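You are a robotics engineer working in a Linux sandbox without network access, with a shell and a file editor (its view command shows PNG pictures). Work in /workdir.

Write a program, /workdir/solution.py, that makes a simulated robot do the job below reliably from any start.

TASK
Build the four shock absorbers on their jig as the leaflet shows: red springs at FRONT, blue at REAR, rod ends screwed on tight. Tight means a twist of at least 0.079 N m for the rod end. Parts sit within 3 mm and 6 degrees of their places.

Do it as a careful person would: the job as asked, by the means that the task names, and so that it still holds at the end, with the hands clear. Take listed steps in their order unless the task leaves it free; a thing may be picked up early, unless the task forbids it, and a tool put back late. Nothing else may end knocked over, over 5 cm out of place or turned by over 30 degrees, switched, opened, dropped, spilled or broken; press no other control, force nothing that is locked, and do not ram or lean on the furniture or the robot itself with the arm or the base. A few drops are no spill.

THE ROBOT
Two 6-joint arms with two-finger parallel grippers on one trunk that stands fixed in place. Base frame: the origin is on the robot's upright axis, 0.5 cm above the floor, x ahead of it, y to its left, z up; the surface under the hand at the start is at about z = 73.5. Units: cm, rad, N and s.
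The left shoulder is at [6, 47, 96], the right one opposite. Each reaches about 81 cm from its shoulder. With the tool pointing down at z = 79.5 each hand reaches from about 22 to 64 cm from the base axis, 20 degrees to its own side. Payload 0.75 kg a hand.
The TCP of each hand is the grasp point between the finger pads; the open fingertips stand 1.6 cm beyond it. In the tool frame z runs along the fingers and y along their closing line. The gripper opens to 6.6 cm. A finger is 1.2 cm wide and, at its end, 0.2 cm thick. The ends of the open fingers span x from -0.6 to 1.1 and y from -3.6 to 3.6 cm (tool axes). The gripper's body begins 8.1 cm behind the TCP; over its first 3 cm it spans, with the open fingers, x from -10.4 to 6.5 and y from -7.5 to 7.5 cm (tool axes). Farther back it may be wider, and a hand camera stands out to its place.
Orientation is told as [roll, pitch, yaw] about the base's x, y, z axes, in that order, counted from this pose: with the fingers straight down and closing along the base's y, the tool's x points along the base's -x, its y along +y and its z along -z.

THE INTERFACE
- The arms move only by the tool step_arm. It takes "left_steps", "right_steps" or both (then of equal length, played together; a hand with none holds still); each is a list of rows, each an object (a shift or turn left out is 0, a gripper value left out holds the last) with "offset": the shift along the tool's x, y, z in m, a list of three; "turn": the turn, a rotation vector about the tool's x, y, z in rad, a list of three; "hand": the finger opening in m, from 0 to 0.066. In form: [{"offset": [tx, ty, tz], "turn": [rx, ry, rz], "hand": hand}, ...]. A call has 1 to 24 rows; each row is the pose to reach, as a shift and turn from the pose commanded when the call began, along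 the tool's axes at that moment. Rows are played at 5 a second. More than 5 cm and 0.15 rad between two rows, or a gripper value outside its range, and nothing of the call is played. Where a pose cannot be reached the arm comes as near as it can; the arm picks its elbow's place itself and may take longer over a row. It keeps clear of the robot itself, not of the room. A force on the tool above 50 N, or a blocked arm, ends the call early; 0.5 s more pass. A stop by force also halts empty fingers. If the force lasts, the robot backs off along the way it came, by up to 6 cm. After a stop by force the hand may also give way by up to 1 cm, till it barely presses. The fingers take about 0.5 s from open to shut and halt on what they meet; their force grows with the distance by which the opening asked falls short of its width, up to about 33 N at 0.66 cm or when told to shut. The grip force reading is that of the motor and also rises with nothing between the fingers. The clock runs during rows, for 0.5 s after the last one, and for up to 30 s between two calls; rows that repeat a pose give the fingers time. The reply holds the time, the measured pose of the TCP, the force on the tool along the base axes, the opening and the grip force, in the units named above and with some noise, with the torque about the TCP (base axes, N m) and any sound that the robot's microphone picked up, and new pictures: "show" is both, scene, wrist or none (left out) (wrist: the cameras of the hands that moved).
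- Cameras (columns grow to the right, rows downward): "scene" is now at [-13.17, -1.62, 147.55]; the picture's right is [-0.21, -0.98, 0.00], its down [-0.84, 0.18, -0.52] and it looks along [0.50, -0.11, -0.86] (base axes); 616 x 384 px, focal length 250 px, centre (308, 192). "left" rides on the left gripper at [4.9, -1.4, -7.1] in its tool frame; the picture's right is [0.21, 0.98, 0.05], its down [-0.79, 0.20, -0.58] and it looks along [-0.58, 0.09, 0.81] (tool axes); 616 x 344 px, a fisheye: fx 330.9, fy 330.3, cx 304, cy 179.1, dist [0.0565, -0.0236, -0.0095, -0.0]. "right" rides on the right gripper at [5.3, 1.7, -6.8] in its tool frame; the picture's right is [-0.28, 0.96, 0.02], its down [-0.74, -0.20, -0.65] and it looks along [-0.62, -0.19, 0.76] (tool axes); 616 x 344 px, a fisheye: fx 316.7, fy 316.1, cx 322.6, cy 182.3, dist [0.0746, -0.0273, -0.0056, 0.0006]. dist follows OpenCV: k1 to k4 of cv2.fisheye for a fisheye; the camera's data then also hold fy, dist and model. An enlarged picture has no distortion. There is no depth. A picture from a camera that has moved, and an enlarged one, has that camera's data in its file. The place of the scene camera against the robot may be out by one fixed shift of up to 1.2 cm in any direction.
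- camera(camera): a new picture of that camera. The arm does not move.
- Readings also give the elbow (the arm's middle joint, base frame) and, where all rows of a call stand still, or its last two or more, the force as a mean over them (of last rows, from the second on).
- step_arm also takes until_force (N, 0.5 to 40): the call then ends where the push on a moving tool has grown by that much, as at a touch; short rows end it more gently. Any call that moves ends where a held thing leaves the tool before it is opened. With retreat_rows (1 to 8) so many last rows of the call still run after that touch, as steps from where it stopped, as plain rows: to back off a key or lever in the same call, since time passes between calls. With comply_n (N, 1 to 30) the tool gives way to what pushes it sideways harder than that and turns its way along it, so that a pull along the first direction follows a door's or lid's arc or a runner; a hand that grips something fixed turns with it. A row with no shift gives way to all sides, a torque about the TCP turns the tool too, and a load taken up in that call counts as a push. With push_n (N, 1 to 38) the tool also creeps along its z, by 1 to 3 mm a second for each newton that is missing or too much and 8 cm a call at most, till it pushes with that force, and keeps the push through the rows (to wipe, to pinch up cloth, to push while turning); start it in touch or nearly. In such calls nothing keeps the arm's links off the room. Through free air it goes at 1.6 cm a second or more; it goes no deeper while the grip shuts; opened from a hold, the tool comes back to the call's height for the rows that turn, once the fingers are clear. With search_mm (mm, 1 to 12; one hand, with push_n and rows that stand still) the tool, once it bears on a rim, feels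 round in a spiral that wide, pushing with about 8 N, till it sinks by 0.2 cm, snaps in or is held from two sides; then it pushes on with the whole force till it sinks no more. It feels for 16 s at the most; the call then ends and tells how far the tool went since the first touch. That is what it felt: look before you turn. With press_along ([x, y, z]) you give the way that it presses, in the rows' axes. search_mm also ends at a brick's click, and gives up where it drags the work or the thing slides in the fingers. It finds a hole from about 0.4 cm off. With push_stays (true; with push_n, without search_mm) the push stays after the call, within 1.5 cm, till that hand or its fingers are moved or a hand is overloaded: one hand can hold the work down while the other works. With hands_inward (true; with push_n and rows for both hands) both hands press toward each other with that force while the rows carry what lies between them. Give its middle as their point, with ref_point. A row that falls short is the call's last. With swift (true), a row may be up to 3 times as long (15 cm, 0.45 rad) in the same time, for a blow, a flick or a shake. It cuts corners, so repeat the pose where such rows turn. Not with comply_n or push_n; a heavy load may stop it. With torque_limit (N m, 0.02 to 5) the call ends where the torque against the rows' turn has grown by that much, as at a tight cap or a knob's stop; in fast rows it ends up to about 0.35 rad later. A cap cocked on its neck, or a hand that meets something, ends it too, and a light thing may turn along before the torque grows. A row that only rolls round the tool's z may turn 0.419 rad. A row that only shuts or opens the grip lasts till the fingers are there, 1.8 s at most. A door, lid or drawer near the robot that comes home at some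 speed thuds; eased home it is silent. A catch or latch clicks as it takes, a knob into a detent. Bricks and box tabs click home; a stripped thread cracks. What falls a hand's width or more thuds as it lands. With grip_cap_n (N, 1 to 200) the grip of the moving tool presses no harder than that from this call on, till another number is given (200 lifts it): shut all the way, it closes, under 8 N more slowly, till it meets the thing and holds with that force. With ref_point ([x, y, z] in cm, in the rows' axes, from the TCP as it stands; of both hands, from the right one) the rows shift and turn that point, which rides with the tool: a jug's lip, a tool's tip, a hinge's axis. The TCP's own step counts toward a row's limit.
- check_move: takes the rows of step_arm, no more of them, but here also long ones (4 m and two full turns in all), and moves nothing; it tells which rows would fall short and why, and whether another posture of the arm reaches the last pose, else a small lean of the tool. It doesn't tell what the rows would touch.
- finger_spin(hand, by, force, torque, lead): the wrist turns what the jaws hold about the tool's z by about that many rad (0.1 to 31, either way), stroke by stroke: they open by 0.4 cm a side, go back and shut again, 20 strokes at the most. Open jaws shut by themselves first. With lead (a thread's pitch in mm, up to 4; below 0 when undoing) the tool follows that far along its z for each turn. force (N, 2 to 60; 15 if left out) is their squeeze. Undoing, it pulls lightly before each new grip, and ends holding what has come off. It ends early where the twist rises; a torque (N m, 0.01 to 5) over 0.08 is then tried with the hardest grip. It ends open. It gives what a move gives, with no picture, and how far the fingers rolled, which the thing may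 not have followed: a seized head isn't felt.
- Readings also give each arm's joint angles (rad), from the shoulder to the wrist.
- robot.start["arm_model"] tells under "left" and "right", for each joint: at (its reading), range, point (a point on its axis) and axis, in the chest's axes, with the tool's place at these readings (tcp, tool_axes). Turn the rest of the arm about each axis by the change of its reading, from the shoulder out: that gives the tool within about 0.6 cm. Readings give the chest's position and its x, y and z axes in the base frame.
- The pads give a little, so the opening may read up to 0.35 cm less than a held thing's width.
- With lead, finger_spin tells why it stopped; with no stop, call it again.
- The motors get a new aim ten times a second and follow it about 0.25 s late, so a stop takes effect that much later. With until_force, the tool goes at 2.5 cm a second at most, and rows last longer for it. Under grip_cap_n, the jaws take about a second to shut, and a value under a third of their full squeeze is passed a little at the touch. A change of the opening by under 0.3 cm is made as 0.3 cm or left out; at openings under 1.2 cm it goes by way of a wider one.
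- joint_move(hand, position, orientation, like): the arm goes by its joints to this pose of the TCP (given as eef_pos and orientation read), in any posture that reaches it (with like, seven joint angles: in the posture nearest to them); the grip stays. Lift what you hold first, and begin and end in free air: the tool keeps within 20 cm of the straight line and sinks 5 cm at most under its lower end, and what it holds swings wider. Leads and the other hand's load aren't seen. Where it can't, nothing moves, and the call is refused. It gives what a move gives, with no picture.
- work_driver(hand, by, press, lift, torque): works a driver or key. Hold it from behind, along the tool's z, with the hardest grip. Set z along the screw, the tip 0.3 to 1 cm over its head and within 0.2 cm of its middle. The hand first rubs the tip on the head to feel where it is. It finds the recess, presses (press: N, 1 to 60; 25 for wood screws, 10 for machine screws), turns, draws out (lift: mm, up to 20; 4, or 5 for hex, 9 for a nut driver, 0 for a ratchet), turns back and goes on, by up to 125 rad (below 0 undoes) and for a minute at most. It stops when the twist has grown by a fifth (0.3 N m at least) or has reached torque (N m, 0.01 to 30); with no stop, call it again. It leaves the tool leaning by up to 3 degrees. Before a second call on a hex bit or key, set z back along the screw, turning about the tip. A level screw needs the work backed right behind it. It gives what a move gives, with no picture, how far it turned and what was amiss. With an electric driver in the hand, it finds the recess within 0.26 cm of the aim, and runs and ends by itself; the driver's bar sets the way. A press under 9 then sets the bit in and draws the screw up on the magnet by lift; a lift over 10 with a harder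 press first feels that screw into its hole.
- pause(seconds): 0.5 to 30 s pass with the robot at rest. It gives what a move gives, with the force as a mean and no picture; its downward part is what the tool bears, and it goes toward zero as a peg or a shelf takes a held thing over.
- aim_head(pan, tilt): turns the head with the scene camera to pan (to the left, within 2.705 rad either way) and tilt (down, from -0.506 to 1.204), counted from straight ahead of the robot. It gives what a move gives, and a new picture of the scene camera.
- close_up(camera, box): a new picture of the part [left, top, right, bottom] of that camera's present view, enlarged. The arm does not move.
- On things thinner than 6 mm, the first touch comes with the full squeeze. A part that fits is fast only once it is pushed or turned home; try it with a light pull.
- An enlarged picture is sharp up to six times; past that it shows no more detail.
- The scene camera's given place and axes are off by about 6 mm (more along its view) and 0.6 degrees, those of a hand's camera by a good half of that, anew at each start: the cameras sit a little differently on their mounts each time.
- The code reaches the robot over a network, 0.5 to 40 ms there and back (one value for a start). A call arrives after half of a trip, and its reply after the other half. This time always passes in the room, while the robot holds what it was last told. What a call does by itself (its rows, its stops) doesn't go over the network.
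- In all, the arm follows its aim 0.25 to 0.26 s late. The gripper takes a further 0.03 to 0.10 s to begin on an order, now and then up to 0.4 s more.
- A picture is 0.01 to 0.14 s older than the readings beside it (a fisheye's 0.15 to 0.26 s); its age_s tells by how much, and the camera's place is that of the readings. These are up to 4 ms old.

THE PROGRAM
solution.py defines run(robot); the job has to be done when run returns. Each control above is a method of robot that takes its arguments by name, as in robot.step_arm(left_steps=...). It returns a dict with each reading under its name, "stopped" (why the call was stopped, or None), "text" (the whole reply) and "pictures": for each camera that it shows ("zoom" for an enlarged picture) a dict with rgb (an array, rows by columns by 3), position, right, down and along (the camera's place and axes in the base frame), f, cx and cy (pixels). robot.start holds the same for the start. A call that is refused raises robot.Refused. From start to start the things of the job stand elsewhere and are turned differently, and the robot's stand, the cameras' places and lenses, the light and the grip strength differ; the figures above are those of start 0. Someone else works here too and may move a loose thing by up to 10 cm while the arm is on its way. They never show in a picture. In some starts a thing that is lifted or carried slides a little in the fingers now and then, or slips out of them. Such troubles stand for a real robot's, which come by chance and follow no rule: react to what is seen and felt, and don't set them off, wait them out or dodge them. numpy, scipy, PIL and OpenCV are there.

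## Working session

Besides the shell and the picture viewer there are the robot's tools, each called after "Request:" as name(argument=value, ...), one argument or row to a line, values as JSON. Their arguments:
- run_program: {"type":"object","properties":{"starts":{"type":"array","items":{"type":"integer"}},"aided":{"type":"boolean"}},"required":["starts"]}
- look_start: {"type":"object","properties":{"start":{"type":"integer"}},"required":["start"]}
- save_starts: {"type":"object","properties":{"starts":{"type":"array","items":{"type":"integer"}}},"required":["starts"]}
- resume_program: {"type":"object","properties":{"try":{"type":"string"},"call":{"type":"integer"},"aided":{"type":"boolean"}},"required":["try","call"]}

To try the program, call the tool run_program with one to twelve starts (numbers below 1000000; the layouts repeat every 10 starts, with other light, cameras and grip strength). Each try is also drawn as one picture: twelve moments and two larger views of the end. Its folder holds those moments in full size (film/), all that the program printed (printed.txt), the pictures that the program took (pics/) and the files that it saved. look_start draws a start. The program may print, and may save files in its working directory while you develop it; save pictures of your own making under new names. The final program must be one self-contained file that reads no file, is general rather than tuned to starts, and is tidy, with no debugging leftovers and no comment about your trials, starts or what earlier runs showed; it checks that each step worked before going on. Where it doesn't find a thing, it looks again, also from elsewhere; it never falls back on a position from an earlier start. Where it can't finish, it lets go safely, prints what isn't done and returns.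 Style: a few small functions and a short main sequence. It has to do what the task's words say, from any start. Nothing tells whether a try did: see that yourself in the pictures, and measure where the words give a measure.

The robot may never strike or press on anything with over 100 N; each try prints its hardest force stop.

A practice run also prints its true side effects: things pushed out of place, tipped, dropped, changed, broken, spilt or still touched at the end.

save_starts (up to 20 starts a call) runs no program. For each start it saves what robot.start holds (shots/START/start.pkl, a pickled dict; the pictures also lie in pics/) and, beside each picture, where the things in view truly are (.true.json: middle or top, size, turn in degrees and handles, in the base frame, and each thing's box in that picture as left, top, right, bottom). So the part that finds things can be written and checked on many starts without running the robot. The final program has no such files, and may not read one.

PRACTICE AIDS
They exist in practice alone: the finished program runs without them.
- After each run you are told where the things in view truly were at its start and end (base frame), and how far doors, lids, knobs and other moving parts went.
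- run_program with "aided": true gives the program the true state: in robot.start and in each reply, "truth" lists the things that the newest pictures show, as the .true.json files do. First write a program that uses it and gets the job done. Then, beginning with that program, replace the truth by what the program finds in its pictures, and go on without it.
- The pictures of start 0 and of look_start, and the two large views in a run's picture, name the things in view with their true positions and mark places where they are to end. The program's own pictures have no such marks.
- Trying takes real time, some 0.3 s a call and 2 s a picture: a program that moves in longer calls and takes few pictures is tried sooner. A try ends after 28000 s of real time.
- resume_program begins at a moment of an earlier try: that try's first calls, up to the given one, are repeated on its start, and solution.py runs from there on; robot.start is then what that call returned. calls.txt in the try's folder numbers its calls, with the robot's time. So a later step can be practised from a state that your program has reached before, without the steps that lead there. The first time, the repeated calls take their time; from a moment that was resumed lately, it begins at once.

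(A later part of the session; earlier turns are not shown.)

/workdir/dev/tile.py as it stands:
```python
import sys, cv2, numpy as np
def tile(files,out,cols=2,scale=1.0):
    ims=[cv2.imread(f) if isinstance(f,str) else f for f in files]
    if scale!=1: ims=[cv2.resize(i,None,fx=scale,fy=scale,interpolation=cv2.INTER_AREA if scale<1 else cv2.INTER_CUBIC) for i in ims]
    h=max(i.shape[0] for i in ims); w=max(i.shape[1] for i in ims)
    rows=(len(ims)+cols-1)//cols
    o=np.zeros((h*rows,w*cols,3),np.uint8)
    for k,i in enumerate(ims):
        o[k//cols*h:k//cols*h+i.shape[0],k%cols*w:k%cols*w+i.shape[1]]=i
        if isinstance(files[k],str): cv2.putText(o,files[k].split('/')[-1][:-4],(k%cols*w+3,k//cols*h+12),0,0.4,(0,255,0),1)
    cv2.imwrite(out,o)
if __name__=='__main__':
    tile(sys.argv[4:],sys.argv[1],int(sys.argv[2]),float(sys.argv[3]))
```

```bash
cd /workdir; cat src/78*
```

```text
# ---------------------------------------------------------------- fitting parts

# Heights above the jig's plate: where each part's foot comes to sit, and where it has to be steered in.
ROD_TIP = 10.7
SEAT_HEIGHTS = {DAMPER: 0.1, COLLAR: 2.3, RED_SPRING: 3.2, BLUE_SPRING: 3.2, CUP: 8.7, ROD_END: 9.85}
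MOUTH_HEIGHTS = {DAMPER: SOCKET_HEIGHT, COLLAR: 7.1, RED_SPRING: 7.1, BLUE_SPRING: 7.1, CUP: ROD_TIP, ROD_END: ROD_TIP}
# How far a part may be left to slide down the damper by itself.
SLIDES = dict.fromkeys(COUNTS, (0,)) | {COLLAR: (0.6, 3.2), RED_SPRING: (0, 1.5), BLUE_SPRING: (0, 1.5)}
FIRST_TURN, ROD_PINCH = 1.3, 9.8
# A damper may jump when its collar is let go. So the other hand pinches its rod, or else the fingers point
# straight down and the gripper's body, which begins this far behind the TCP, covers the rod.
PALM = 8.1


def seat_of(bench, shape, socket, height=None):
    place = SOCKET_PLACES[socket] + (SEAT_HEIGHTS[shape] if height is None else height) * UP
    return Thing(shape, bench.jig.pose @ pose(place * bench.scale, rot_z(np.pi / 2)), bench.scale)


def way_down(seat, tool, slide=0):
    """The tool poses from above the socket to the one at the seat, and on till the hand is clear."""
    top = (SOCKET_HEIGHT if seat.shape is DAMPER else ROD_TIP) + 1.5
    rises = (np.array([top, MOUTH_HEIGHTS[seat.shape]]) - SEAT_HEIGHTS[seat.shape]) * seat.scale
    tools = [raised(tool, rise) for rise in (*rises, slide)]
    if seat.shape is ROD_END:
        tools += [moved(tool, turn=-share * FIRST_TURN * UP, about=seat.middle) for share in (0.33, 0.67, 1)]
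    return [*tools, backed(tools[-1], 4)]


def rod_of(bench, socket):
    return Thing(ROD, bench.stacks[socket][0].pose, bench.scale)


def rod_pinches(bench, arm, socket):
    """Costs and postures with which the hand can pinch the rod of the damper in the socket, the best first."""
    rod = rod_of(bench, socket)
    room = bench.room(arm, opening(rod), bench.things(bench.stacks[socket]))
    tools = [hand_at(rod, *angles, ROD_PINCH) for angles in grid(np.arange(48) * np.pi / 24, [-0.75, 0.6, 0.8, 1, 1.2])]
    return cheaper_than(1, [(strain(arm, room, [backed(tool, 6), tool]) / 3, arm.inverse(tool)) for tool in tools])


def covers_rod(bench, tool):
    return tilt(tool) > np.pi - 0.25 and backed(tool, PALM)[2, 3] < bench.jig.point(ROD_TIP)[2] + 3.4


def plan_steadying(bench, arm, tool, pinches):
    """The cost of letting go of a collar in that pose, and the posture of the other hand if it is to pinch the rod."""
    best = 1.2 + 0.5 * abs(tool[:, 1] @ bench.jig.pose[:, 1]) + 4 * norm(tool[:2, 2]) if covers_rod(bench, tool) else 8, None
    postures = [arm.inverse(frame) for frame in (tool, backed(tool, 4))]
    room = bench.room(bench.other(arm), 2, [ROBOT_DECK, *(arm.body(q, 4) for q in postures if q is not None)])
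    for cost, posture in pinches:
        if 2 * cost + 0.1 < best[0]:
            best = least([best, (2 * cost + 1.5 * penalty(room(posture, 0.2)), posture)])
    return best


def fit_cost(bench, arm, seat, socket):
    """A function that tells the cost of fitting a part with the tool in a pose at the seat, and the best slide."""
    room = bench.room(arm, opening(seat), bench.things())
    pinches = rod_pinches(bench, bench.other(arm), socket) if seat.shape is COLLAR else []

    def cost_of(tool):
        best = np.inf, 0
        for slide in SLIDES[seat.shape]:
            cost = strain(arm, room, way_down(seat, tool, slide)) + 0.2 * slide
            if seat.shape is COLLAR and cost < best[0]:
                cost += plan_steadying(bench, arm, raised(tool, slide), pinches)[0]
            best = least([best, (cost, slide)])
        return best
    return cost_of


def seat_wishes(bench, shape, socket):
    """By arm and height, the cost of fitting a part to the socket in each grasp."""
    seat, wishes = seat_of(bench, shape, socket), {}
    for arm, height in itertools.product(bench.arms, PINCHES[shape]):
        cost_of, costs = fit_cost(bench, arm, seat, socket), hand_costs(seat)
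        costs += np.inf if shape is ROD_END and height < 1 else 0.4 * (height > 5)
        for i, j in np.argwhere(costs < np.inf):
            costs[i, j] += cost_of(hand_at(seat, AZIMUTHS[i], LEANS[j], height))[0]
        wishes[arm, height] = np.minimum(costs, np.roll(costs, 12, 0)) if shape is DAMPER else costs.min(0)
    return wishes


def plan_fit(bench, arm, socket):
    """The cost, the seat and the slide for fitting the held part, at a turn that has good ones on both sides."""
    seat = seat_of(bench, arm.load.shape, socket)
    cost_of = fit_cost(bench, arm, seat, socket)
    seats = [seat.at(spun(seat.pose, turn)) for turn in ((0, np.pi) if seat.shape is DAMPER else AZIMUTHS)]
    costs, slides = np.transpose([cost_of(carrying(arm, seat.pose)) for seat in seats])
    costs += sum(0.01 * np.roll(np.minimum(costs, WORST), step) for step in range(-4, 5))
    return least(zip(costs, seats, slides))


def sight_stack(bench, view, stack, point, shift, hand):
    """How the stack seems moved in a view, from about that shift on, and how well it shows."""
    landmark = stack[-1] if len(stack) > 2 else (stack or [bench.jig])[0]
    around = [thing.shifted(shift) for thing in stack if thing is not landmark]
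    seen, share = view.seek(landmark.shifted(shift), 0.6, hand + around, sigma=[0.2] * 3 + [0.002] * 3, centre=point)
    change = seen.pose @ inv(landmark.pose)
    if len(stack) == 3:  # a spring has play round the damper
        damper = stack[0].at(change @ stack[0].pose)
        seen, _ = view.find(damper, 0.15, [*hand, seen], sigma=[0.05, 0.05, 0.01] + [0.002] * 3, centre=point)
        change = seen.pose @ inv(stack[0].pose)
    return change, share


def find_miss(bench, arm, socket, height, guess):
    """How far the held part's foot is from the socket's axis at that height, and how many hand cameras see both."""
    check_grip(arm)
    shape, stack, other = arm.load.shape, bench.stacks[socket], bench.other(arm)
    point, mouth = (seat_of(bench, shape, socket, level).point(0) for level in (height, MOUTH_HEIGHTS[shape]))
    miss, weights, seen = arm.held.point(0) - guess, np.eye(3) / 0.3 ** 2, 0
    for camera in (other, arm):
        error, top = arm.held.point(0) - miss - point, arm.held.point(min(shape.height, 3))
        radius = max(norm(top - mouth - error) / 2 + 1.2, 3.6 if stack else 5)
        view = camera.look((mouth + error + top) / 2 - error * (camera is other), radius)
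        if camera is other:
            held, share, fingers = watch_load(view, arm, -error, [other.fingers, *stack])
            miss = arm.held.point(0) - guess
        else:
            held, share, fingers = *find_held(view, arm.held, 0.3, [arm.fingers], share < CLEARLY), arm.fingers
        change, shown = sight_stack(bench, view, stack, point, error * (camera is arm), [held, fingers, camera.fingers])
        print("   ", camera.side[0], held.point(0) - apply(change, point), round(share, 2), round(shown, 2), np.degrees(held.pose[:2, 2]).round(), end="")  # dev
        if min(share, shown) > FAIRLY:
            ray = unit(point - camera.camera[:3, 3])
            across = unit(np.cross(ray, UP))
            axes = np.array([across / 0.01, np.cross(ray, across) / (0.06 if camera is arm else 0.02), ray / 0.12])
            weight = min(share, shown) ** 2 * axes.T @ axes
            weights, seen = weights + weight, seen + 1
            miss = miss + np.linalg.solve(weights, weight @ (held.point(0) - apply(change, point) - miss))
            if camera is arm:
                arm.hold(held)
    print("  =>", miss, "err", arm.held.point(0) - miss - point, SPY.n)  # dev
    return miss, seen


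def follow_in_reach(arm, tools):
    """Plays the poses of a path in contact that the arm can reach, unless these are too few."""
    posture, path = arm.posture, []
    for tool in tools:
        if (reached := arm.inverse(tool, posture)) is not None:
            posture, path = reached, [*path, tool]
    arm.follow(path if len(path) > len(tools) / 2 else tools, free=False)


def wiggle(arm, tool, radius, twist=0.0, about=None):
    """Rubs the hand round in a spiral that closes in on the pose."""
    spiral = [moved(tool, share * radius * rot_z(15 * share)[:, 0], twist * np.sin(9 * share) * UP, about)
              for share in np.linspace(1, 0.05, 19)]
    follow_in_reach(arm, [*spiral, tool])


def steer_in(bench, arm, socket, mouth):
    """Lowers the held part onto its mouth, lifting and aiming again until it goes in. Returns the mouth's pose."""
    shape, drift = arm.load.shape, np.zeros(3)
    height, depth = MOUTH_HEIGHTS[shape], 0.35 if shape is ROD_END else 0.65
    aimed, blind = False, 0
    for count in range(20):
        if aimed:
            goal = carrying(arm, moved(mouth, -drift - (depth + 0.2) * UP))
            arm.slide(goal, 0.25, free=False)
            lag = (arm.held.pose - mouth)[:3, 3]
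            print("  peck", lag)  # dev
            if lag[2] > -0.6 * depth:
                drift[:2] += 0.5 * np.clip(lag[:2], -0.15, 0.15)
                wiggle(arm, goal, 0.25, 0.1 * (shape is DAMPER), mouth[:3, 3])
                print("  wiggle", (arm.held.pose - mouth)[:3, 3])  # dev
        else:
            arm.settle(carrying(arm, raised(mouth, 0.3)), 0.1, 3)
            if shape is DAMPER and count % 6 > 3:
                sight_eye(arm, bench.other(arm))
        miss, cameras = find_miss(bench, arm, socket, height, mouth[:3, 3])
        shift, beside = (arm.held.pose - mouth)[:3, 3] - miss, norm(miss[:2]) > 0.28 * cameras
        if miss[2] < -0.6 * depth and not beside and cameras > (height == ROD_TIP and count < 10):
            return moved(mouth, shift * (1, 1, aimed))
        aimed, blind = not aimed and norm(miss[:2]) < 0.15 and cameras > 0, 0 if cameras else blind + 1
        if blind > 2:
            raise Setback(f"the {shape.name} does not show over its place")
        if miss[2] > 0 or beside:
            mouth = moved(mouth, shift)
    raise Setback(f"the {shape.name} does not go in")


def bring(bench, arm, socket, seat):
    """Brings the held part over the socket and steers it in, with the other hand's camera watching from the side."""
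    shape, other, path = seat.shape, bench.other(arm), way_down(seat, carrying(arm, seat.pose))
    mouth, top = (path[1] @ arm.load.pose)[:3, 3], SOCKET_HEIGHT if shape is DAMPER else ROD_TIP
    bench.go(arm, raised(path[0], 1))
    side = path[0][:3, 1] * np.sign(path[0][:3, 1] @ (other.shoulder - mouth))
    postures = [q for q in (arm.inverse(tool, arm.posture) for tool in (*path[1:3], backed(path[2], 4))) if q is not None]
    bench.watch(other, mouth, (heading(side), 0.3 if shape is DAMPER else 0.15, 22), postures + [arm.posture])
    inspect_load(arm)
    if shape is DAMPER:
        sight_eye(arm, other)
    tip = raised(seat.pose, (top - SEAT_HEIGHTS[shape]) * bench.scale)
    for _ in range(3):
        arm.slide(carrying(arm, raised(tip, 1.5)))
        miss, _ = find_miss(bench, arm, socket, top, tip[:3, 3])
        tip = pose(arm.held.point(0) - miss, tip[:3, :3])
        if norm(miss - 1.5 * UP) < 0.7:
            break
    if MOUTH_HEIGHTS[shape] < top:
        arm.slide(carrying(arm, raised(tip, 0.3)))
    return steer_in(bench, arm, socket, raised(tip, (MOUTH_HEIGHTS[shape] - top) * bench.scale))


def sight_seat(bench, camera, socket):
    """The last part that was let go over the socket, wherever it is on the socket's axis, and how well it shows."""
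    hands, (*stack, seat) = [arm.fingers for arm in bench.arms], bench.stacks[socket]
    free = ROD_TIP - SEAT_HEIGHTS[seat.shape]
    view = camera.look(seat.point(free / 2), 3 + 0.4 * free)
    shift = view.offset([seat, *(stack[-2:] or [bench.jig])], 1.5, hands)
    change, _ = sight_stack(bench, view, stack, seat.point(0), shift, [seat.shifted(shift), *hands])
    others, part = hands + [thing.at(change @ thing.pose) for thing in stack], seat.at(change @ seat.pose)
    turns = grid(span(0.4, 0.2), span(0.4, 0.2), [0]) / seat.shape.height if seat.shape is not ROD_END else np.outer(AZIMUTHS[:12], UP)
    shifts = grid(span(0.2, 0.1), span(0.2, 0.1), np.arange(-0.2, min(free, 6), 0.1))
    guesses = best_first(view.best_shift(part.at(moved(part.pose, turn=turn)), shifts, 3, others) for turn in turns)
    fits = [view.fit(guess, others, 6, [0.1] * 3 + [0.02, 0.02, 0.1]) for guess, _ in guesses[:4]]
    fits = [(guess, share - 0.1) for guess, share in fits] + [view.find(part, 0.5, others, sigma=[0.1] * 3 + [0.02] * 3)]
    found, share = best_first(fits)[0]
    rec("seat", view=pack(view), thing=pt(part), found=pt(found), share=share, cam=camera.side, others=[pt(t) for t in others])  # dev
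    ray = found.middle - view.camera[:3, 3]
    found = found.shifted(ray * (ray[:2] @ (part.middle - found.middle)[:2]) / (ray[:2] @ ray[:2]))
    found = found.at(inv(change) @ found.pose)
    print("seat", part.shape.name, socket, found.middle - seat.middle, round(share, 2), round(fits[-1][1], 2), SPY.n)  # dev
    return found, share


def seated(seat, found, share, rise=0.0):
    miss = found.middle - seat.middle
    return share > FAIRLY and norm(miss[:2]) < 0.5 and -0.3 < miss[2] < rise + 0.2


def check_seat(bench, camera, socket, rise=0.0):
    seat = bench.stacks[socket][-1]
    if not seated(seat, *sight_seat(bench, camera, socket), rise):
        raise Setback(f"the {seat.shape.name} does not show in its seat")


def turn_about(arm, tool, axis, end, step):
    """Swings the hand round a vertical axis, to an angle counted clockwise from the tool pose."""
    start = -rotvec(arm.tool @ inv(tool))[2]
    angles = np.linspace(start, end, int(abs(end - start) / step) + 2)[1:]
    follow_in_reach(arm, [moved(tool, turn=-angle * UP, about=axis) for angle in angles])


def steady(bench, arm, socket, tool, tip):
    """Keeps the damper, whose tip is at that height, from jumping. Returns whether the other hand does so."""
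    other, rod = bench.other(arm), rod_of(bench, socket)
    cost, posture = plan_steadying(bench, arm, arm.tool, rod_pinches(bench, other, socket))
    print("steady", round(cost, 2), posture)  # dev
    if posture is not None:
        other.open(opening(rod))
        found = come_up(bench, other, rod, other.forward(posture), [arm.fingers])
        other.grip(0, grip_cap_n=12)
        print("  pinch", found.middle - rod.middle, other.width, SPY.n)  # dev
    elif covers_rod(bench, tool):
        arm.grip(0, grip_cap_n=2)
        with contextlib.suppress(Setback):  # the move ends if the fingers slip from the collar onto the damper
            arm.slide(raised(tool, tip - backed(tool, PALM)[2, 3] - 0.2), 0.25, free=False)
        print("  cover", backed(arm.tool, PALM)[2, 3] - tip, (arm.tool - tool)[:3, 3], SPY.n)  # dev
    return posture is not None


def fit(bench, arm, socket, seat, slide):
    """Lowers the held part into its place, or starts it on the thread, and lets go of it."""
    shape, other = seat.shape, bench.other(arm)
    try:
        mouth = bring(bench, arm, socket, seat)
        goal = carrying(arm, raised(mouth, (SEAT_HEIGHTS[shape] - MOUTH_HEIGHTS[shape]) * bench.scale + slide))
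        arm.load = None
    finally:
        if arm.load is None:
            bench.stacks[socket].append(seat.at(spun(seat.pose, -FIRST_TURN * (shape is ROD_END))))
    if shape is ROD_END:
        bench.park(other)
        turn_about(arm, goal, mouth[:3, 3], FIRST_TURN, 0.12)
    else:
        arm.slide(raised(goal, -0.2), 0.5, free=False)
        print("  down", slide, (arm.tool - goal)[:3, 3])  # dev
        if (arm.tool - goal)[2, 3] > 0.2:
            wiggle(arm, raised(goal, -0.2), 0.2)
            print("  down wiggle", (arm.tool - goal)[:3, 3])  # dev
    tip = mouth[2, 3] + (ROD_TIP - MOUTH_HEIGHTS[shape]) * bench.scale
    steadied = shape is COLLAR and steady(bench, arm, socket, goal, tip)
    leave(arm, seat, 10 if shape is COLLAR and covers_rod(bench, goal) else 4)
    if steadied:
        leave(other, rod_of(bench, socket), 6)
    check_seat(bench, arm if steadied or shape is ROD_END else other, socket, THREAD_LENGTH * (shape is ROD_END))


# ---------------------------------------------------------------- screwing

PITCH, THREAD_LENGTH, STROKE = 0.07, 0.4, np.pi / 2
# The fingers squeeze so gently that the rod end forces them open at about three times the twist asked for.
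SCREWING_SQUEEZE = 14
TIGHT = 0.079  # N m


def plan_strokes(bench, part):
    """The arm and its pose from which the rod end is most easily given a quarter turn."""
    options = []
    for arm in bench.arms:
        room = bench.room(arm, opening(part), bench.things([part]))
        for azimuth, lean in grid(AZIMUTHS, np.arange(-0.9, 1.3, 0.3)):
            tools = [hand_at(part, azimuth - angle, lean, PINCHES[ROD_END][0]) for angle in np.linspace(0, STROKE, 5)]
            cost = strain(arm, room, [backed(tools[0], 6), *tools, backed(tools[-1], 3)])
            cost += sum(norm(tool - tools[0]) < 0.7 for tool in bench.tried_grasps)
            options.append((cost + 0.2 * abs(lean - 0.1) + 0.5 * abs(wrap(azimuth, STROKE)), arm, tools[0]))
    cost, arm, tool = least(options)
    if cost == np.inf:
        raise Setback("no hand has room to turn the rod end")
    return arm, tool


def stroke(arm, tool, axis, steps, limit):
    """Gives the gripped rod end a quarter turn. Returns early, with True, if it twists back harder than the limit."""
    width = arm.width
    for angle in np.linspace(0, STROKE, steps + 1)[1:]:
        try:
            turn_about(arm, tool, axis, angle, 0.3)
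        except Setback:
            if arm.width > width - 0.2:  # else the fingers have only slipped from the narrow sides to the faces
                raise
        if arm.twist > limit and arm.width > width - 0.05:
            return True
    return width < 0.8 and arm.width > width + 0.25


def tighten(bench, socket):
    """Screws the rod end down until its twist is felt or forces the fingers open."""
    cup, part = bench.stacks[socket][-2:]
    arm, start = plan_strokes(bench, part)
    bench.tried_grasps.append(start)
    bench.park(bench.other(arm))
    arm.open(opening(part))
    change = come_up(bench, arm, cup, raised(start, THREAD_LENGTH), [part]).pose @ inv(cup.pose)
    start, axis = change @ start, apply(change, part.middle)
    turn_about(arm, raised(start, THREAD_LENGTH), axis, STROKE, 0.3)
    free_twists, slips = [arm.twist], 0
    for count in range(36):
        tool = raised(start, max(THREAD_LENGTH - PITCH * count / 4, 0) - 0.05)
        turn_about(arm, tool, axis, 0, 0.38)
        arm.grip(0, grip_cap_n=SCREWING_SQUEEZE + 5 * slips)
        width = arm.width
        if width < SHUT:
            raise Setback("the rod end is not on its rod")
        tight = stroke(arm, tool, axis, 8 if slips else 1, np.median(free_twists) + 2.3 * TIGHT)
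        print("(%.2f %.2f %.2f)" % (width, arm.width, arm.twist), end=" ")  # dev
        if tight:
            print("tight", count, SPY.n)  # dev
            leave(arm, part)
            check_seat(bench, arm, socket)
            return bench.tight.append(part)
        slips = slips + 1 if abs(arm.width - width) > 0.05 else 0
        free_twists += [] if slips else [arm.twist]
        arm.grip(opening(part))
    raise Setback("the rod end does not get tight")
```

```bash
cd /workdir; cat src/80*; cat dev/spy.py
```

```text
# ---------------------------------------------------------------- the job

def overview(bench):
    """Looks over the table with the arms out of the way."""
    for arm in bench.arms:
        bench.park(arm)
    survey(bench, bench.head.panorama(WORK_AREA))


def look_around(bench, shape):
    """Looks for a missing part with the hand cameras, which see behind what hides it from the head."""
    found, last_seen = [], [part.point(0) for part in bench.doubted if part.shape is shape][-2:]
    for place in *last_seen, bench.jig.middle + (9, 0, 0), *grid([60, 43, 26], [0, -20, 20, -45, 38], [bench.table]):
        arm = min(bench.arms, key=lambda arm: norm(arm.shoulder - place))
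        with contextlib.suppress(Setback):
            bench.park(bench.other(arm))
            bench.watch(arm, place, (heading(arm.shoulder - place), 0.9, 36), [bench.other(arm).posture])
            colours = Colours(arm.look(place, 17))
            found += search(bench, colours, shape, USUAL_RESTS[shape]) + search(bench, colours, shape, FALLEN_RESTS[shape])
            print("around", place, [(p.middle, round(dict(found)[p], 2)) for p in distinct(found, bench.parts(), 0)[:2]], SPY.n)  # dev
        if distinct(found, bench.parts(), LEAST_SCORES[shape] + 0.15):
            break
    adopt(bench, shape, found)


def set_up(robot):
    """Finds the jig and calibrates the arms on it, with the head turned another way at each try."""
    arms = [Arm(robot, side) for side in ("left", "right")]
    for pan in (-0.1, -0.35, 0.15):
        try:
            for arm in arms:
                arm.jump(parked(arm))
            head = Head(robot, pan)
            return Bench(arms, head, calibrate(arms, head, find_jig(head.panorama(WORK_AREA))))
        except Setback as setback:
            print(f"Setback: {setback}")
    return None


def handy(bench, shape):
    """Wishes for a grasp that only has to let the part be put down, best upright, or be passed on."""
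    def wish(height):
        if shape is DAMPER:
            return np.abs(LEANS - 0.8) if height > 5 else 6.0 * (LEANS < 1)
        if shape is ROD_END and height < 1:
            return np.where(np.abs(LEANS) > 1.4, 3.0, 8.0)
        return 3.0 * (np.abs(LEANS - 0.05) > 0.9 + 0.05 * height)
    return {(arm, height): wish(height) for arm in bench.arms for height in PINCHES[shape]}


def free_rod_end(bench, parts):
    """Takes a rod end that has no room beside it by its two ends and lays it on a free spot."""
    for part, turn in itertools.product(parts, (0, np.pi)):
        lying = part.seen_as(LYING_ROD_END, inv(spun(ON_ITS_FACE, turn)))
        _, arm, _, grasp = plan_fetch(bench, [lying], handy(bench, lying.shape), bench.things([part, bench.clutter]))
        if arm and tilt(lying.pose) <= np.pi / 2:
            bench.loose.remove(part)
            pick(bench, arm, lying, grasp)
            return set_aside(bench, arm)


def plan_take(bench, shape, wishes):
    """The arm, the loose part of this shape and the grasp that best meet the wishes."""
    for part in bench.loose_parts(shape):
        if shape is ROD_END and part not in bench.examined:
            examine(bench, part)
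    cost, *plan = plan_fetch(bench, bench.loose_parts(shape), wishes)
    if cost == np.inf:  # what seems to lie next to a part may be its shadow
        cost, *plan = plan_fetch(bench, bench.loose_parts(shape), wishes, bench.things([bench.clutter]))
    print("fetch", shape.name, round(cost, 2))  # dev
    return plan


def fetch(bench, shape, wishes):
    """Picks up the part that best meets the wishes and returns the arm. A damper's eye is hidden until then."""
    if shape is DAMPER:
        wishes = {key: wish.mean(0) for key, wish in wishes.items()}
    arm, part, grasp = plan_take(bench, shape, wishes)
    if arm is None and shape is ROD_END:
        free_rod_end(bench, bench.loose_parts(shape))
        arm, part, grasp = plan_take(bench, shape, wishes)
    if arm is None:
        bench.doubted += bench.loose_parts(shape)
        raise Setback(f"no {shape.name} can be picked up")
    pick(bench, arm, part, grasp)
    if shape is DAMPER:
        read_eye(bench, arm)
    return arm


def bring_forward(bench):
    """Moves the parts that the standing shock absorbers would put out of reach to free spots before the jig."""
    built = [seat_of(bench, shape, socket) for shape in (DAMPER, RED_SPRING, ROD_END) for socket in range(4)]
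    for part in [part for part in bench.loose if part.shape is not DAMPER]:
        wishes = handy(bench, part.shape)
        later, unbuilt = (plan_fetch(bench, [part], wishes, bench.things(bench.parts()) + more)[0] for more in (built, []))
        if later > unbuilt + 1.5:
            part = examine(bench, part) if part.shape is ROD_END and part not in bench.examined else part
            cost, arm, _, grasp = plan_fetch(bench, [part] if part in bench.loose else [], wishes)
            print("forward", part.shape.name, part.middle, np.array([later, unbuilt, cost]))  # dev
            if cost + 1.5 < later:
                pick(bench, arm, part, grasp)
                frame = plan_station(bench, arm, wishes)[1]
                set_aside(bench, arm) if frame is None else put_down(bench, arm, frame)


def pass_on(bench, arm, wishes, onward, enough):
    """Stands the held part on the table, hands it over or lays it down, so that it can be grasped better."""
    cost, frame = (np.inf, None) if arm.load.shape is DAMPER else plan_station(bench, arm, wishes)
    if cost > enough + WORST:
        direct, tool, grasp = plan_hand_over(bench, arm, onward)
        print("  hand over", round(direct, 2))  # dev
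        if arm.load.shape is ROD_END:
            lying, place = plan_station(bench, arm, onward, FLAT)
            print("  lay", round(lying, 2), "stand", round(cost, 2))  # dev
            cost, frame = least([(cost, frame), (lying, place)])
        if direct < min(cost, enough + 3 * WORST):
            return hand_over(bench, arm, tool, grasp)
    if frame is None:
        raise Setback(f"the {arm.load.shape.name} cannot be passed on")
    return put_down(bench, arm, frame)


def get_ready(bench, shape, socket, regrasp):
    """Gets a part into a hand in such a way that it can be fitted. Returns the arm and the plan."""
    wishes = seat_wishes(bench, shape, socket)
    enough = min(wish.min() for wish in wishes.values()) + 1
    onward = {key: np.minimum(wishes[key], enough + 1 + detour) for key, detour in handy(bench, shape).items()}
    for passes in range(6):
        arm = next((arm for arm in bench.arms if arm.load), None) or fetch(bench, shape, onward)
        cost, *plan = plan_fit(bench, arm, socket)
        print("  plan", arm.side, socket, round(cost, 2), round(enough, 2))  # dev
        if cost < enough + WORST * (shape is not DAMPER) + passes and (passes or not regrasp):
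            return arm, plan
        pass_on(bench, arm, wishes, onward, enough)
    raise Setback(f"no hand gets hold of the {shape.name} so that it can be fitted")


def withdraw(bench, arm):
    """Takes the hand away from what it was working on."""
    arm.rest()
    if arm.width < SHUT:
        arm.load = None
    if arm.load:
        rise = max(headroom(bench, arm.held), bench.table + 3.5 - arm.held.balls[:, 2].min())
        return arm.slide(raised(arm.tool, rise), free=False) if rise > 0.8 else None
    if arm.squeezing:
        arm.grip(arm.width + 1)
    room = bench.room_now(arm)
    for back, rise in ((4, 0), (3, 2), (0, 4), (2, 0), (0, 2)) if room(arm.posture, 1) < 1 else ():
        goal = raised(backed(arm.tool, back), rise)
        posture = arm.inverse(goal, arm.posture)
        if posture is not None and room(posture) > room(arm.posture):
            return arm.slide(goal, free=False)


def sight_top(bench, socket):
    """The top part of a stack and how well it shows, from a second place if it is not seated as seen from the first."""
    seat = bench.stacks[socket][-1]
    arms = sorted((arm for arm in bench.arms if not arm.load), key=lambda arm: norm(arm.shoulder - seat.middle))
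    sights = []
    for arm, turn in zip(arms * 2, (0.7, 0.3)):
        bench.park(bench.other(arm))
        bench.watch(arm, seat.middle, (np.pi - turn * arm.outward, 0.3, 20), [bench.other(arm).posture])
        sights.append(sight_seat(bench, arm, socket))
        if seated(seat, *sights[-1], THREAD_LENGTH * (seat.shape is ROD_END)):
            return seat, sights[-1][1]
    return max(sights, key=lambda sight: sight[1], default=(seat, 0))


def review(bench, socket):
    """Strikes the parts off a stack that are not in their seats. Returns whether one is stuck above its seat."""
    for seat in bench.stacks[socket][::-1]:
        found, share = sight_top(bench, socket)
        if found is seat:
            break
        bench.stacks[socket].pop()
        if share > FAIRLY + 0.1:
            bench.loose.append(found)
            bench.examined.append(found)
            return True
    bench.disturbed.discard(socket)
    return False


def has(bench, shape, socket):
    return any(part.shape is shape for part in bench.stacks[socket])


def find_parts(bench, shape, socket):
    """Finds out anew where the parts are. One that is nowhere else may be on this damper."""
    overview(bench)
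    if not bench.loose_parts(shape):
        look_around(bench, shape)
    if not bench.loose_parts(shape):
        bench.doubted.clear()
        bench.stacks[socket].append(seat_of(bench, shape, socket))
        review(bench, socket)


def put_on(bench, shape, socket, attempt, search_anew):
    """One attempt at a step. After some failed ones, a part that is still in a hand is grasped afresh."""
    for arm in bench.arms:
        if arm.load and (arm.load.shape is not shape or attempt == 3 and shape is not DAMPER):
            set_aside(bench, arm)
    holding = any(arm.load for arm in bench.arms)
    if search_anew and not holding and not has(bench, shape, socket):
        find_parts(bench, shape, socket)
    if not has(bench, shape, socket):
        if shape is DAMPER and not holding and attempt < 3:
            bring_forward(bench)
        arm, plan = get_ready(bench, shape, socket, holding and attempt % 3 == 2)
        mark(bench, f"ready {shape.name} {socket}")  # dev
        bench.disturbed.add(socket)
        fit(bench, arm, socket, *plan)
    if shape is ROD_END:
        mark(bench, f"screw {socket}")  # dev
        bench.disturbed.add(socket)
        tighten(bench, socket)
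    bench.disturbed.discard(socket)


# The leaflet's steps. Sockets count from the FRONT end; the inner ones come first, while there is most room.
STEPS = [*itertools.product((DAMPER, COLLAR), (1, 2, 0, 3)), (RED_SPRING, 1), (RED_SPRING, 0), (BLUE_SPRING, 2),
         (BLUE_SPRING, 3), *itertools.product((CUP, ROD_END), (1, 2, 0, 3))]


def next_part(bench, socket):
    """What the shock absorber needs next, or None when it is finished."""
    done = [part.shape for part in bench.stacks[socket] if part.shape is not ROD_END or part in bench.tight]
    return next((shape for shape, place in STEPS if place == socket and shape not in done), None)


def persist(bench, shape, socket):
    """Tries a step until it is done or an earlier one turns out to be undone. Returns False on giving up."""
    for attempt in range(7):
        try:
            mark(bench, f"{shape.name} {socket} try {attempt}")  # dev
            for arm in bench.arms if attempt else ():
                withdraw(bench, arm)
            stuck = socket in bench.disturbed and review(bench, socket)
            search_anew = not stuck and (attempt or socket == 1 or bench.missing(shape))
            if next_part(bench, socket) is shape:
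                put_on(bench, shape, socket, attempt, search_anew)
            return True
        except Setback as setback:
            print(f"Setback: {setback}")
            print(traceback.format_exc())  # dev
    return False


def clear_hands(bench):
    """Puts down what a hand still holds and takes both arms away."""
    for arm in bench.arms * 2:
        try:
            withdraw(bench, arm)
            if arm.load:
                set_aside(bench, arm)
            bench.park(arm)
        except Setback as setback:
            print(f"Setback: {setback}")


def run(robot):
    bench = set_up(robot)
    if bench is None:
        print("Not done: nothing is built, as the jig was not found.")
        return
    REC.clear()  # dev
    failed = []
    for _ in range(2 * len(STEPS)):
        due = [step for step in STEPS if next_part(bench, step[1]) is step[0] and failed.count(step) < 2]
        if due and not persist(bench, *due[0]):
            failed.append(due[0])
            clear_hands(bench)
    clear_hands(bench)
    for socket in range(len(SOCKET_PLACES)):
        if next_part(bench, socket):
            print(f"Not done: shock absorber {socket + 1} from the front, from its {next_part(bench, socket).name} on.")
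# ---- development only
import pickle, time, traceback
REC = []; LIMIT = 600; IDLE = 90
import builtins
LOG = open('log.txt', 'w')
def print(*a, **k):
    builtins.print(*a, **k, file=LOG, flush=True)
    if a and isinstance(a[0], str) and a[0].startswith(('Setback', '!', 'Not done', 'real')): builtins.print(str(a[0])[:110], *a[1:], '@', SPY.n, getattr(SPY, '__dict__').get('stage', ''))
def rec(tag, **kw):
    REC.append(dict(tag=tag, call=SPY.n, clock=SPY.clock, **kw))
class Spy:
    def __init__(s, robot):
        s._r = robot; s.start = robot.start; s.Refused = robot.Refused; s.n = 0; s.truth = []; s.clock = 0; s.seen = []; s.calls = []
    def __getattr__(s, name):
        def call(**kw):
            s.last = time.time(); r = getattr(s._r, name)(**kw); s.n += 1; s.clock = r.get('clock', s.clock)
            if r.get('pictures') and r.get('truth') is not None: s.truth = r['truth']; s.seen.append((s.n, s.clock, [{k: v for k, v in t.items() if k != 'box'} for t in r['truth']]))
            if name == 'close_up': s.cam = kw['camera']
            else: s.calls.append((s.n, name, kw, {k: v for k, v in r.items() if k not in ('pictures', 'truth')}))
            return r
        return call
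def pack(v):
    if not hasattr(v, 'packed'): v.packed = dict(png=cv2.imencode('.jpg', v.rgb, [cv2.IMWRITE_JPEG_QUALITY, 95, cv2.IMWRITE_JPEG_SAMPLING_FACTOR, cv2.IMWRITE_JPEG_SAMPLING_FACTOR_444])[1], f=v.focal, cx=v.centre[0], cy=v.centre[1], camera=v.camera.copy())
    return v.packed
def pt(t): return (t.shape.balls if t.shape.name == 'obstacle' else t.shape.name if t.shape.name != 'fingers' else 2 * abs(t.shape.edges[80, 1]) + .02, t.pose.copy(), t.scale)
_find = View.find
def find_spy(s, thing, radius, others=(), depth=0.0, **o):
    r = _find(s, thing, radius, others, depth, **o)
    rec('find', view=pack(s), cam=SPY.cam, thing=pt(thing), found=pt(r[0]), share=r[1], others=[pt(t) for t in others], radius=radius, depth=depth, o=o, truth=SPY.truth)
    return r
View.find = find_spy
def state(b):
    arms = [{k: (pt(v) if isinstance(v, Thing) else v) for k, v in vars(a).items() if k not in ('robot', 'reply')} for a in b.arms]
    return pickle.dumps(dict(arms=arms, lens=b.head.lens, cam=b.head.whole.camera, jig=pt(b.jig), table=b.table, loose=[pt(t) for t in b.loose], fixtures=[pt(t) for t in b.fixtures], stacks=[[pt(t) for t in s] for s in b.stacks], tight=[k for k, x in enumerate(b.stacks) if x and x[-1] in b.tight], n=SPY.n, top=b.top, clutter=pt(b.clutter), strips=[pt(t) for t in b.strips]))
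def mark(b, name): SPY.stage = name; rec('mark', name=name, state=state(b)); print('--', name, 'call', SPY.n, 't', round(SPY.clock))
def ut(p): return obstacle(p[0]) if p and isinstance(p[0], np.ndarray) else p and Thing({s.name: s for s in globals().values() if isinstance(s, Shape)}[p[0]] if isinstance(p[0], str) else fingers_shape(p[0]), p[1].copy(), p[2])
def restore(robot, text):
    import base64, zlib
    s = pickle.loads(zlib.decompress(base64.b64decode(text))); b = Bench.__new__(Bench); b.arms = []; SPY.n = s['n']; r = robot.start
    for d in s['arms']:
        a = Arm.__new__(Arm); vars(a).update(d); a.robot = robot; a.squeezing = d.get('squeezing', False); a.load = ut(a.load); a.reply = r; a.lens['rgb'] = np.zeros((344, 616, 3), np.uint8); b.arms.append(a)
    b.head = Head.__new__(Head); b.head.robot = robot; b.head.lens = s['lens']; s['lens']['rgb'] = np.full((384, 616, 3), 128, np.uint8); b.head.whole = View(s['lens'], s['cam'])
    b.jig = ut(s['jig']); b.scale = b.jig.scale; b.table = s['table']; b.loose = [ut(p) for p in s['loose']]; b.fixtures = [ut(p) for p in s['fixtures']]; b.stacks = [[ut(p) for p in x] for x in s['stacks']]
    b.disturbed = set(); b.examined = []; b.doubted = []; b.tried_grasps = []; b.tight = [x[-1] for k, x in enumerate(b.stacks) if k in s.get("tight", ())]; b.top = s['top']; b.clutter = ut(s['clutter']); b.strips = [ut(p) for p in s['strips']]
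    return b
job = run
def run(robot):
    global SPY
    np.set_printoptions(precision=2, suppress=True, linewidth=200)
    SPY = Spy(robot); t0 = time.time()
    SPY.last = t0
    import threading, _thread, os
    def dog():
        stop = threading.Event()
        while time.time() - SPY.last < IDLE and time.time() - t0 < LIMIT: stop.wait(2)
        _thread.interrupt_main(); stop.wait(150); os._exit(1)
    threading.Thread(target=dog, daemon=True).start()
    try: main(SPY)
    except BaseException: print('!', traceback.format_exc()[-500:])
    finally:
        pickle.dump((REC, SPY.calls), open('log.pkl', 'wb')); pickle.dump(SPY.seen, open('seen.pkl', 'wb')); print('real time', round(time.time() - t0), 'cpu', round(time.process_time()), 'sim', round(SPY.clock))
```

```bash
cd /workdir/dev; cat lib.py; echo ------; cat t12.py; echo ------; cat pans.py; echo -----; cat t14.py; ls
```

```text
import glob,sys,pickle,time
for f in sorted(glob.glob('/workdir/src/[0-8]*.py')): exec(compile(open(f).read(),f,'exec'))
from tile import tile
np.set_printoptions(precision=3,suppress=True,linewidth=200)
def camT(p): return pose(p['position'],Rotation.from_matrix(np.c_[p['right'],p['down'],p['along']]).as_matrix())
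def draw(v,things,others=(),gain=1.4,crop=None,k=1,col=(0,255,0)):
    im=np.clip(v.rgb[:,:,::-1]*gain,0,255).astype(np.uint8).copy()
    U=np.vstack([v.project(v.outline(t,[o for o in others if o is not t])[0]) for t in things]) if things else np.zeros((0,2))
    if crop and len(U):
        c=np.clip((U.min(0)+U.max(0))/2,crop/2,v.size-crop/2); o=(c-crop/2).astype(int); im=im[o[1]:o[1]+crop,o[0]:o[0]+crop]; U=U-o
    if k!=1: im=cv2.resize(im,None,fx=k,fy=k,interpolation=cv2.INTER_CUBIC if k>1 else cv2.INTER_AREA); U=(U+.5)*k-.5
    im=im.copy()
    for u in U:
        if 0<=u[0]<im.shape[1]-1 and 0<=u[1]<im.shape[0]-1: im[int(u[1]+.5),int(u[0]+.5)]=col
    return im
def outline_all(v,thing):
    edges = thing.shape.edges
    points = apply(thing.pose, edges[:, :3] * thing.scale)
    tangents, radius = edges[:, 3:6] @ thing.pose[:3, :3].T, edges[:, 6:] * thing.scale
    toward = v.camera[:3, 3] - points
    toward -= tangents * np.sum(toward * tangents, 1, keepdims=True)
    ratio = np.clip(radius / norm(toward, axis=1, keepdims=True), -1, 1)
    points += radius * (np.cross(tangents, unit(toward)) * np.sqrt(1 - ratio ** 2) + unit(toward) * ratio)
    return points,tangents
def shapefit(build,g,free,obs,widths=(6,4,2.5,1.5,1,1),extra=None,sig=None,gsig=0.3):
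    """obs: list of dict(v,T,s,arg,others)"""
    g=np.array(g,float); free=list(free); nf=len(free); g0=g.copy()
    for w in widths:
        A=[];b=[]
        for i,o in enumerate(obs):
            v=o['v']; t=Thing(build(g,o.get('arg')),o['T'],o['s']); P,Tn=outline_all(v,t)
            keep=v.shows(v.project(P))&~v.hidden(P,[t,*o.get('others',())]); P=P[keep]; N=v.normals(P,Tn[keep]); U=v.project(P)
            off,st=v.crossings(U,N,int(3*w)+1); m=st*np.exp(-.5*(off/w)**2); j=m.argmax(1); k=np.arange(len(j)); d=off[k,j]; wt=np.sqrt(m[k,j]/(1+(d/(0.4*w))**2))/(0.4*w)
            sl=np.array([np.sum((v.project(P+1e-3*a)-U)*N,1) for a in np.eye(3)]).T/1e-3
            J=np.zeros((len(P),nf+6*len(obs))); J[:,nf+6*i:nf+6*i+6]=np.c_[sl,np.cross(P-o['T'][:3,3],sl)]
            for c,f in enumerate(free):
                g2=g.copy(); g2[f]+=1e-4; P2=outline_all(v,Thing(build(g2,o.get('arg')),o['T'],o['s']))[0][keep]; J[:,c]=np.sum((P2-P)*sl,1)/1e-4
            A.append(J*wt[:,None]); b.append(d*wt); o['q']=m[k,j].mean(); o['res']=np.median(abs(d[m[k,j]>.3]))
            Z=np.zeros((6,J.shape[1])); Z[:,nf+6*i:nf+6*i+6]=np.diag(1/np.array(sig or [1,1,1,.1,.1,.1])); A.append(Z); b.append(np.zeros(6))
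        Z=np.zeros((nf,J.shape[1])); Z[:,:nf]=np.eye(nf)/gsig; A.append(Z); b.append((g0-g)[free]/gsig)
        x=np.linalg.lstsq(np.vstack(A),np.concatenate(b),rcond=None)[0]; g[free]+=x[:nf]
        for i,o in enumerate(obs): o['T']=moved(o['T'],x[nf+6*i:nf+6*i+3],x[nf+6*i+3:nf+6*i+6])
    return g
def load(d=''):
    d=sorted(glob.glob('/workdir/runs/'+d+'*/log.pkl'))[-1]; return pickle.load(open(d,'rb'))
def unpack(p): return View(dict(p,rgb=cv2.imdecode(p['png'],1)),p['camera'].copy())
def gm(v,g=.7): return np.clip(255*(v.rgb[:,:,::-1]/255.)**g,0,255).astype(np.uint8)

SH={s.name:s for s in list(globals().values()) if isinstance(s,Shape)}
def ut(p): return p and Thing(SH[p[0]] if isinstance(p[0],str) else fingers_shape(p[0]),p[1].copy(),p[2])
def show(recs,out='a.png',cols=5,size=400,gain=1.4,key='found',dots=True):
    ims=[]
    for r in recs:
        v=unpack(r['view']); th=[ut(r[key])] if key in r and dots else []
        im=draw(v,th,[ut(o) for o in r.get('others',())],gain=gain,k=size/v.size.max())
        if r.get('cam',r.get('side'))!='scene': im=im[::-1,::-1].copy()
        cv2.putText(im,'%d %s %.2f'%(r['call'],r.get('cam',r.get('side',''))[:1],r.get('share',0)),(3,14),0,.5,(255,0,255),1); ims.append(im)
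    tile(ims,out,cols)
def pan(s):
    p=pickle.load(open('/workdir/dev/pans.pkl','rb'))[s]; return View(dict(p,rgb=cv2.imread(f'/workdir/dev/pan{s}.png')[:,:,::-1].copy()),p['camera'].copy()),p['truth']
import json
def pic(f):
    p=json.load(open(f[:-4]+'.json')); p['rgb']=cv2.imread(f)[:,:,::-1].copy(); return p
class Replay:
    def __init__(s,d): s.f=[f for f in sorted(glob.glob('/workdir/runs/'+d+'/pics/*.png')) if '/000_' not in f]
    def aim_head(s,**k): return {'pictures':{'scene':pic(s.f.pop(0))}}
    def close_up(s,**k): return {'pictures':{'zoom':pic(s.f.pop(0))}}
class Tape:
    """Plays a logged try back to the program."""
    class Refused(Exception): pass
    def __init__(s,prefix):
        d=sorted(glob.glob('/workdir/runs/'+prefix+'*/log.pkl'))[-1][:-8]; s.R,C=load(prefix); s.C={c[0]:c for c in C}; s.n=0
        s.f=[f for f in sorted(glob.glob(d+'/pics/*.png')) if '/000_' not in f]; s.start=pickle.load(open('/workdir/shots/%s/start.pkl'%d.split('start')[-1],'rb'))
    def __getattr__(s,name):
        def call(**k):
            s.n+=1
            if name=='close_up': return {'pictures':{'zoom':pic(s.f.pop(0))}}
            assert s.C[s.n][1]==name,(s.n,name); r=dict(s.C[s.n][3])
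            if name=='aim_head': r['pictures']={'scene':pic(s.f.pop(0))}
            return r
        return call
def pan2(s):
    v,_=pan(s); p=pickle.load(open('/workdir/dev/pans2.pkl','rb'))[s]; v.camera[:]=p['cam']; return v,Thing(JIG,*p['jig']),p['table'],[ut(t) for t in p['things']]
def world(s):
    w=pickle.load(open('/workdir/dev/worlds.pkl','rb'))[s]; b=Bench.__new__(Bench); b.table=w['table']; b.jig=Thing(JIG,*w['jig']); b.scale=b.jig.scale; b.top=w['top']
    b.loose=[ut(t) for t in w['loose']]; b.strips=[ut(t) for t in w['strips']]; b.fixtures=[leaflets(b)]; b.clutter=obstacle(w['clutter']); b.stacks=[[],[],[],[]]; return b
def arms_of(R,name=None):
    S=pickle.loads([r for r in R if r['tag']=='mark' and name in (None,r['name'])][0]['state']); A={}
    for d in S['arms']:
        a=Arm.__new__(Arm); vars(a).update(d); a.load=ut(a.load); A[a.side]=a
    return A,S
def ut(p): return obstacle(p[0]) if p and isinstance(p[0],np.ndarray) else p and Thing(SH[p[0]] if isinstance(p[0],str) else fingers_shape(p[0]),p[1].copy(),p[2])
def bench_at(R,name):
    A,s=arms_of(R,name); b=Bench.__new__(Bench); b.arms=list(A.values())
    b.jig=ut(s['jig']); b.scale=b.jig.scale; b.table=s['table']; b.loose=[ut(p) for p in s['loose']]; b.fixtures=[ut(p) for p in s['fixtures']]; b.stacks=[[ut(p) for p in x] for x in s['stacks']]
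    b.disturbed=set(); b.examined=[]; b.doubted=[]; b.tried_grasps=[]; b.tight=[]; b.top=s['top']; b.clutter=ut(s['clutter']); b.strips=[ut(p) for p in s['strips']]; return b
class SPY: n=0; clock=0
def rec(*a,**k): pass
def raw(run,call):
    import os
    d=sorted(glob.glob('/workdir/runs/'+run+'*'))[-1]
    fs=sorted((f for f in glob.glob(d+'/pics/*_zoom.png')),key=lambda f:int(os.path.basename(f).split('_')[0]))
    cs=[int(l.split()[0]) for l in open(d+'/calls.txt') if 'close_up' in l]; p=pic(dict(zip(cs[::-1],fs[::-1]))[call]); return View(p,camT(p))
def big(v,things,others=(),crop=280,k=2,g=.55):
    U=np.vstack([v.project(v.outline(t,others)[0]) for t in things]); c=np.clip((U.min(0)+U.max(0))/2,crop/2,v.size-crop/2); o=(c-crop/2).astype(int)
    im=cv2.resize(gm(v,g)[o[1]:o[1]+crop,o[0]:o[0]+crop],None,fx=k,fy=k,interpolation=cv2.INTER_CUBIC)
    for u in (U-o+.5)*k-.5: cv2.circle(im,tuple(np.round(u).astype(int).tolist()),1,(0,255,0),-1)
    return im[::-1,::-1].copy() if v.camera[2,1]>0 else im
def pt(t): return t.shape.name,t.pose.copy(),t.scale
def pack(v): return None
def overviews(run):
    """(first call, panorama view, bench before it) for each overview after the set-up"""
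    import os
    d='/workdir/runs/'+run; R,_=load(run); marks=[r for r in R if r['tag']=='mark']
    fs=sorted((f for f in glob.glob(d+'/pics/*_zoom.png')),key=lambda f:int(os.path.basename(f).split('_')[0]))
    L=[l for l in open(d+'/calls.txt') if 'close_up' in l]; F=[(int(l.split()[0]),f) for l,f in zip(L[::-1],fs[::-1]) if json.load(open(f[:-4]+'.json'))['position'][2]>135][::-1]
    groups=[]
    for c,f in F:
        if c<marks[0]['call']: continue
        if groups and groups[-1][-1][0]==c-1: groups[-1].append((c,f))
        else: groups.append([(c,f)])
    for g in groups:
        m=[r for r in marks if r['call']<g[0][0]][-1]; S=pickle.loads(m['state']); b=bench_at([m],m['name'])
        h=Head.__new__(Head); h.lens=S['lens']; h.whole=View(h.lens,S['cam']); h.robot=Replay.__new__(Replay); h.robot.f=[f for _,f in g]
        yield g[0][0],m['name'],(lambda h=h:h.panorama(WORK_AREA)),b
------
from lib import *
import lib
for c,name,mk,b in overviews('051_start57'):
    print(c,name,[p.middle.round(1) for p in b.loose if p.shape is CUP])
    if c>870: break
    if c<600: continue
    v=mk(); SCORES.clear(); col=Colours(v)
    print('  refine',[round(refine(col,p,b.parts([p]))[1],2) for p in b.loose if p.shape is CUP])
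    survey(b,v); print('  ',[(p.shape.name,p.middle.round(1),round(s,2)) for p,s in SCORES[:8]])
    t=Thing(CUP,pose((61.7,-40.2,b.table)),b.scale); print('  true',refine(col,t,[])[1])
im=gm(v); k=1900/im.shape[1]; cv2.imwrite('a.png',cv2.resize(im,None,fx=k,fy=k,interpolation=cv2.INTER_AREA))
------
from lib import *
import os
def all_pans():
    seen={}
    for d in sorted(glob.glob('/workdir/runs/*'),reverse=True):
        s=int(d.split('start')[-1]); n=os.path.basename(d)
        if s in seen or n<'025': continue
        try: v=Head(Replay(n),0).panorama(WORK_AREA)
        except Exception as e: continue
        seen[s]=n; yield s,n,v
if __name__=='__main__':
  for s,n,v in all_pans():
    t0=time.time()
    try: jig=find_jig(v); print(s,'%.2f %.2f %ds'%(v.fit(jig,reach=2)[1],jig.scale,time.time()-t0),end='; ')
    except Setback: print(s,'FAIL',end='; ')
-----
from lib import *
for run,name,calls,shapes in (('052_start65','collar 3 try 1',[487,493,525,572,584,648],[COLLAR]),('052_start67','damper 0 try 0',[406,411,416,424,428,432,440],[COLLAR,CUP,DAMPER,ROD_END])):
    R,_=load(run) if run.endswith('65') else load('053_start67'); 
    for shape in shapes:
      for c in calls:
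        b=bench_at(R,name if run.endswith('65') else 'collar 3 try 0')
        if not run.endswith('65'):
            b.loose=[p for p in b.loose if p.shape is not DAMPER]; b.stacks=[[seat_of(b,s,j) for s in (DAMPER,COLLAR)[:n]] for j,n in enumerate((0,2,2,1))]
        b.loose=[p for p in b.loose if p.shape is not shape]; col=Colours(raw(run,c)); 
        a=b.arms[int(col.view.camera[1,3]<-12)] 
        print(run,shape.name,c,end=' '); 
        if run.endswith('65'):
            _,C=load(run); r=[x for x in C if x[0]<c][-1][3]; a=min(b.arms,key=lambda a:norm(r[a.side+'_eef_pos']-col.view.camera[:3,3])); a.note(r); col.view.camera[:]=a.camera
        else: print('skip'); continue
        col=Colours(col.view); f=search(b,col,shape,USUAL_RESTS[shape])+search(b,col,shape,FALLEN_RESTS[shape])
        print([(p.middle.round(1).tolist(),round(float(dict(f)[p]),2)) for p in distinct(f,b.parts(),0)[:3]])
    break
R,C=load('052_start65')
for shape in CUP,ROD_END,BLUE_SPRING:
  for c in (498,506,513,517,525):
    b=bench_at(R,'collar 3 try 1'); T=[p.middle for p in b.loose_parts(shape)]; b.loose=[p for p in b.loose if p.shape is not shape]; v=raw('052_start65',c)
    r=[x for x in C if x[0]<c][-1][3]; a=min(b.arms,key=lambda a:norm(r[a.side+'_eef_pos']-v.camera[:3,3])); a.note(r); v.camera[:]=a.camera
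    col=Colours(v); f=search(b,col,shape,USUAL_RESTS[shape])
    print(shape.name,c,[(round(float(norm(T-p.middle,axis=1).min()),1),round(float(dict(f)[p]),2)) for p in distinct(f,b.parts(),0)[:5]])
a.png
a1.png
a2.png
a3.png
b.png
bak_051
bak_052
base0.py
c.png
c.py
cal1.py
cal10.py
cal2.py
cal3.pkl
cal3.py
cal4.py
cal5.py
cal6.py
cal7.py
cal8.py
cal9.pkl
cal9.py
ed.py
efit.py
exp.py
exs.pkl
eyes.pkl
fing.py
fing2.py
fr.py
jig5.pkl
kin.py
lg
lib.py
m1.png
m1.py
m10.py
m2.png
m2.py
m3.py
m4.py
m5.py
m6.py
m7.py
m7_soft.py
m8.py
m9.py
m_pan.py
mkpan.py
mkpan2.py
mkseats.py
mont.py
mv.py
o1.txt
o2.txt
ortho.py
p.py
pan0.png
pan1.png
pan2.png
pan3.png
pan4.png
pan5.png
pan6.png
pan7.png
pan8.png
pan9.png
pans.pkl
pans.py
pans2.pkl
parts0.pkl
pose3.pkl
pose5.pkl
res.py
rodobs.pkl
s1.txt
s2.txt
s_a.txt
s_b.txt
seats.pkl
sf1.py
sf2.py
sf3.py
sf4.py
sf5.py
sf6.py
sf7.py
show.py
sim.py
sim2.py
sim3.py
sim3d.py
sim4.py
sim5.py
spy.py
src_old1
state.py
sv1.py
sv2.py
t.py
t1.py
t10.py
t11.py
t12.py
t13.py
t14.py
t2.py
t3.py
t4.py
t5.py
t6.py
t7.py
t8.py
t9.py
t_ex.py
t_rod.py
tfind.py
tile.py
truth10.pkl
tseat.py
v.py
vv.sh
vv_0.png
vv_1.png
vv_2.png
worlds.pkl
```

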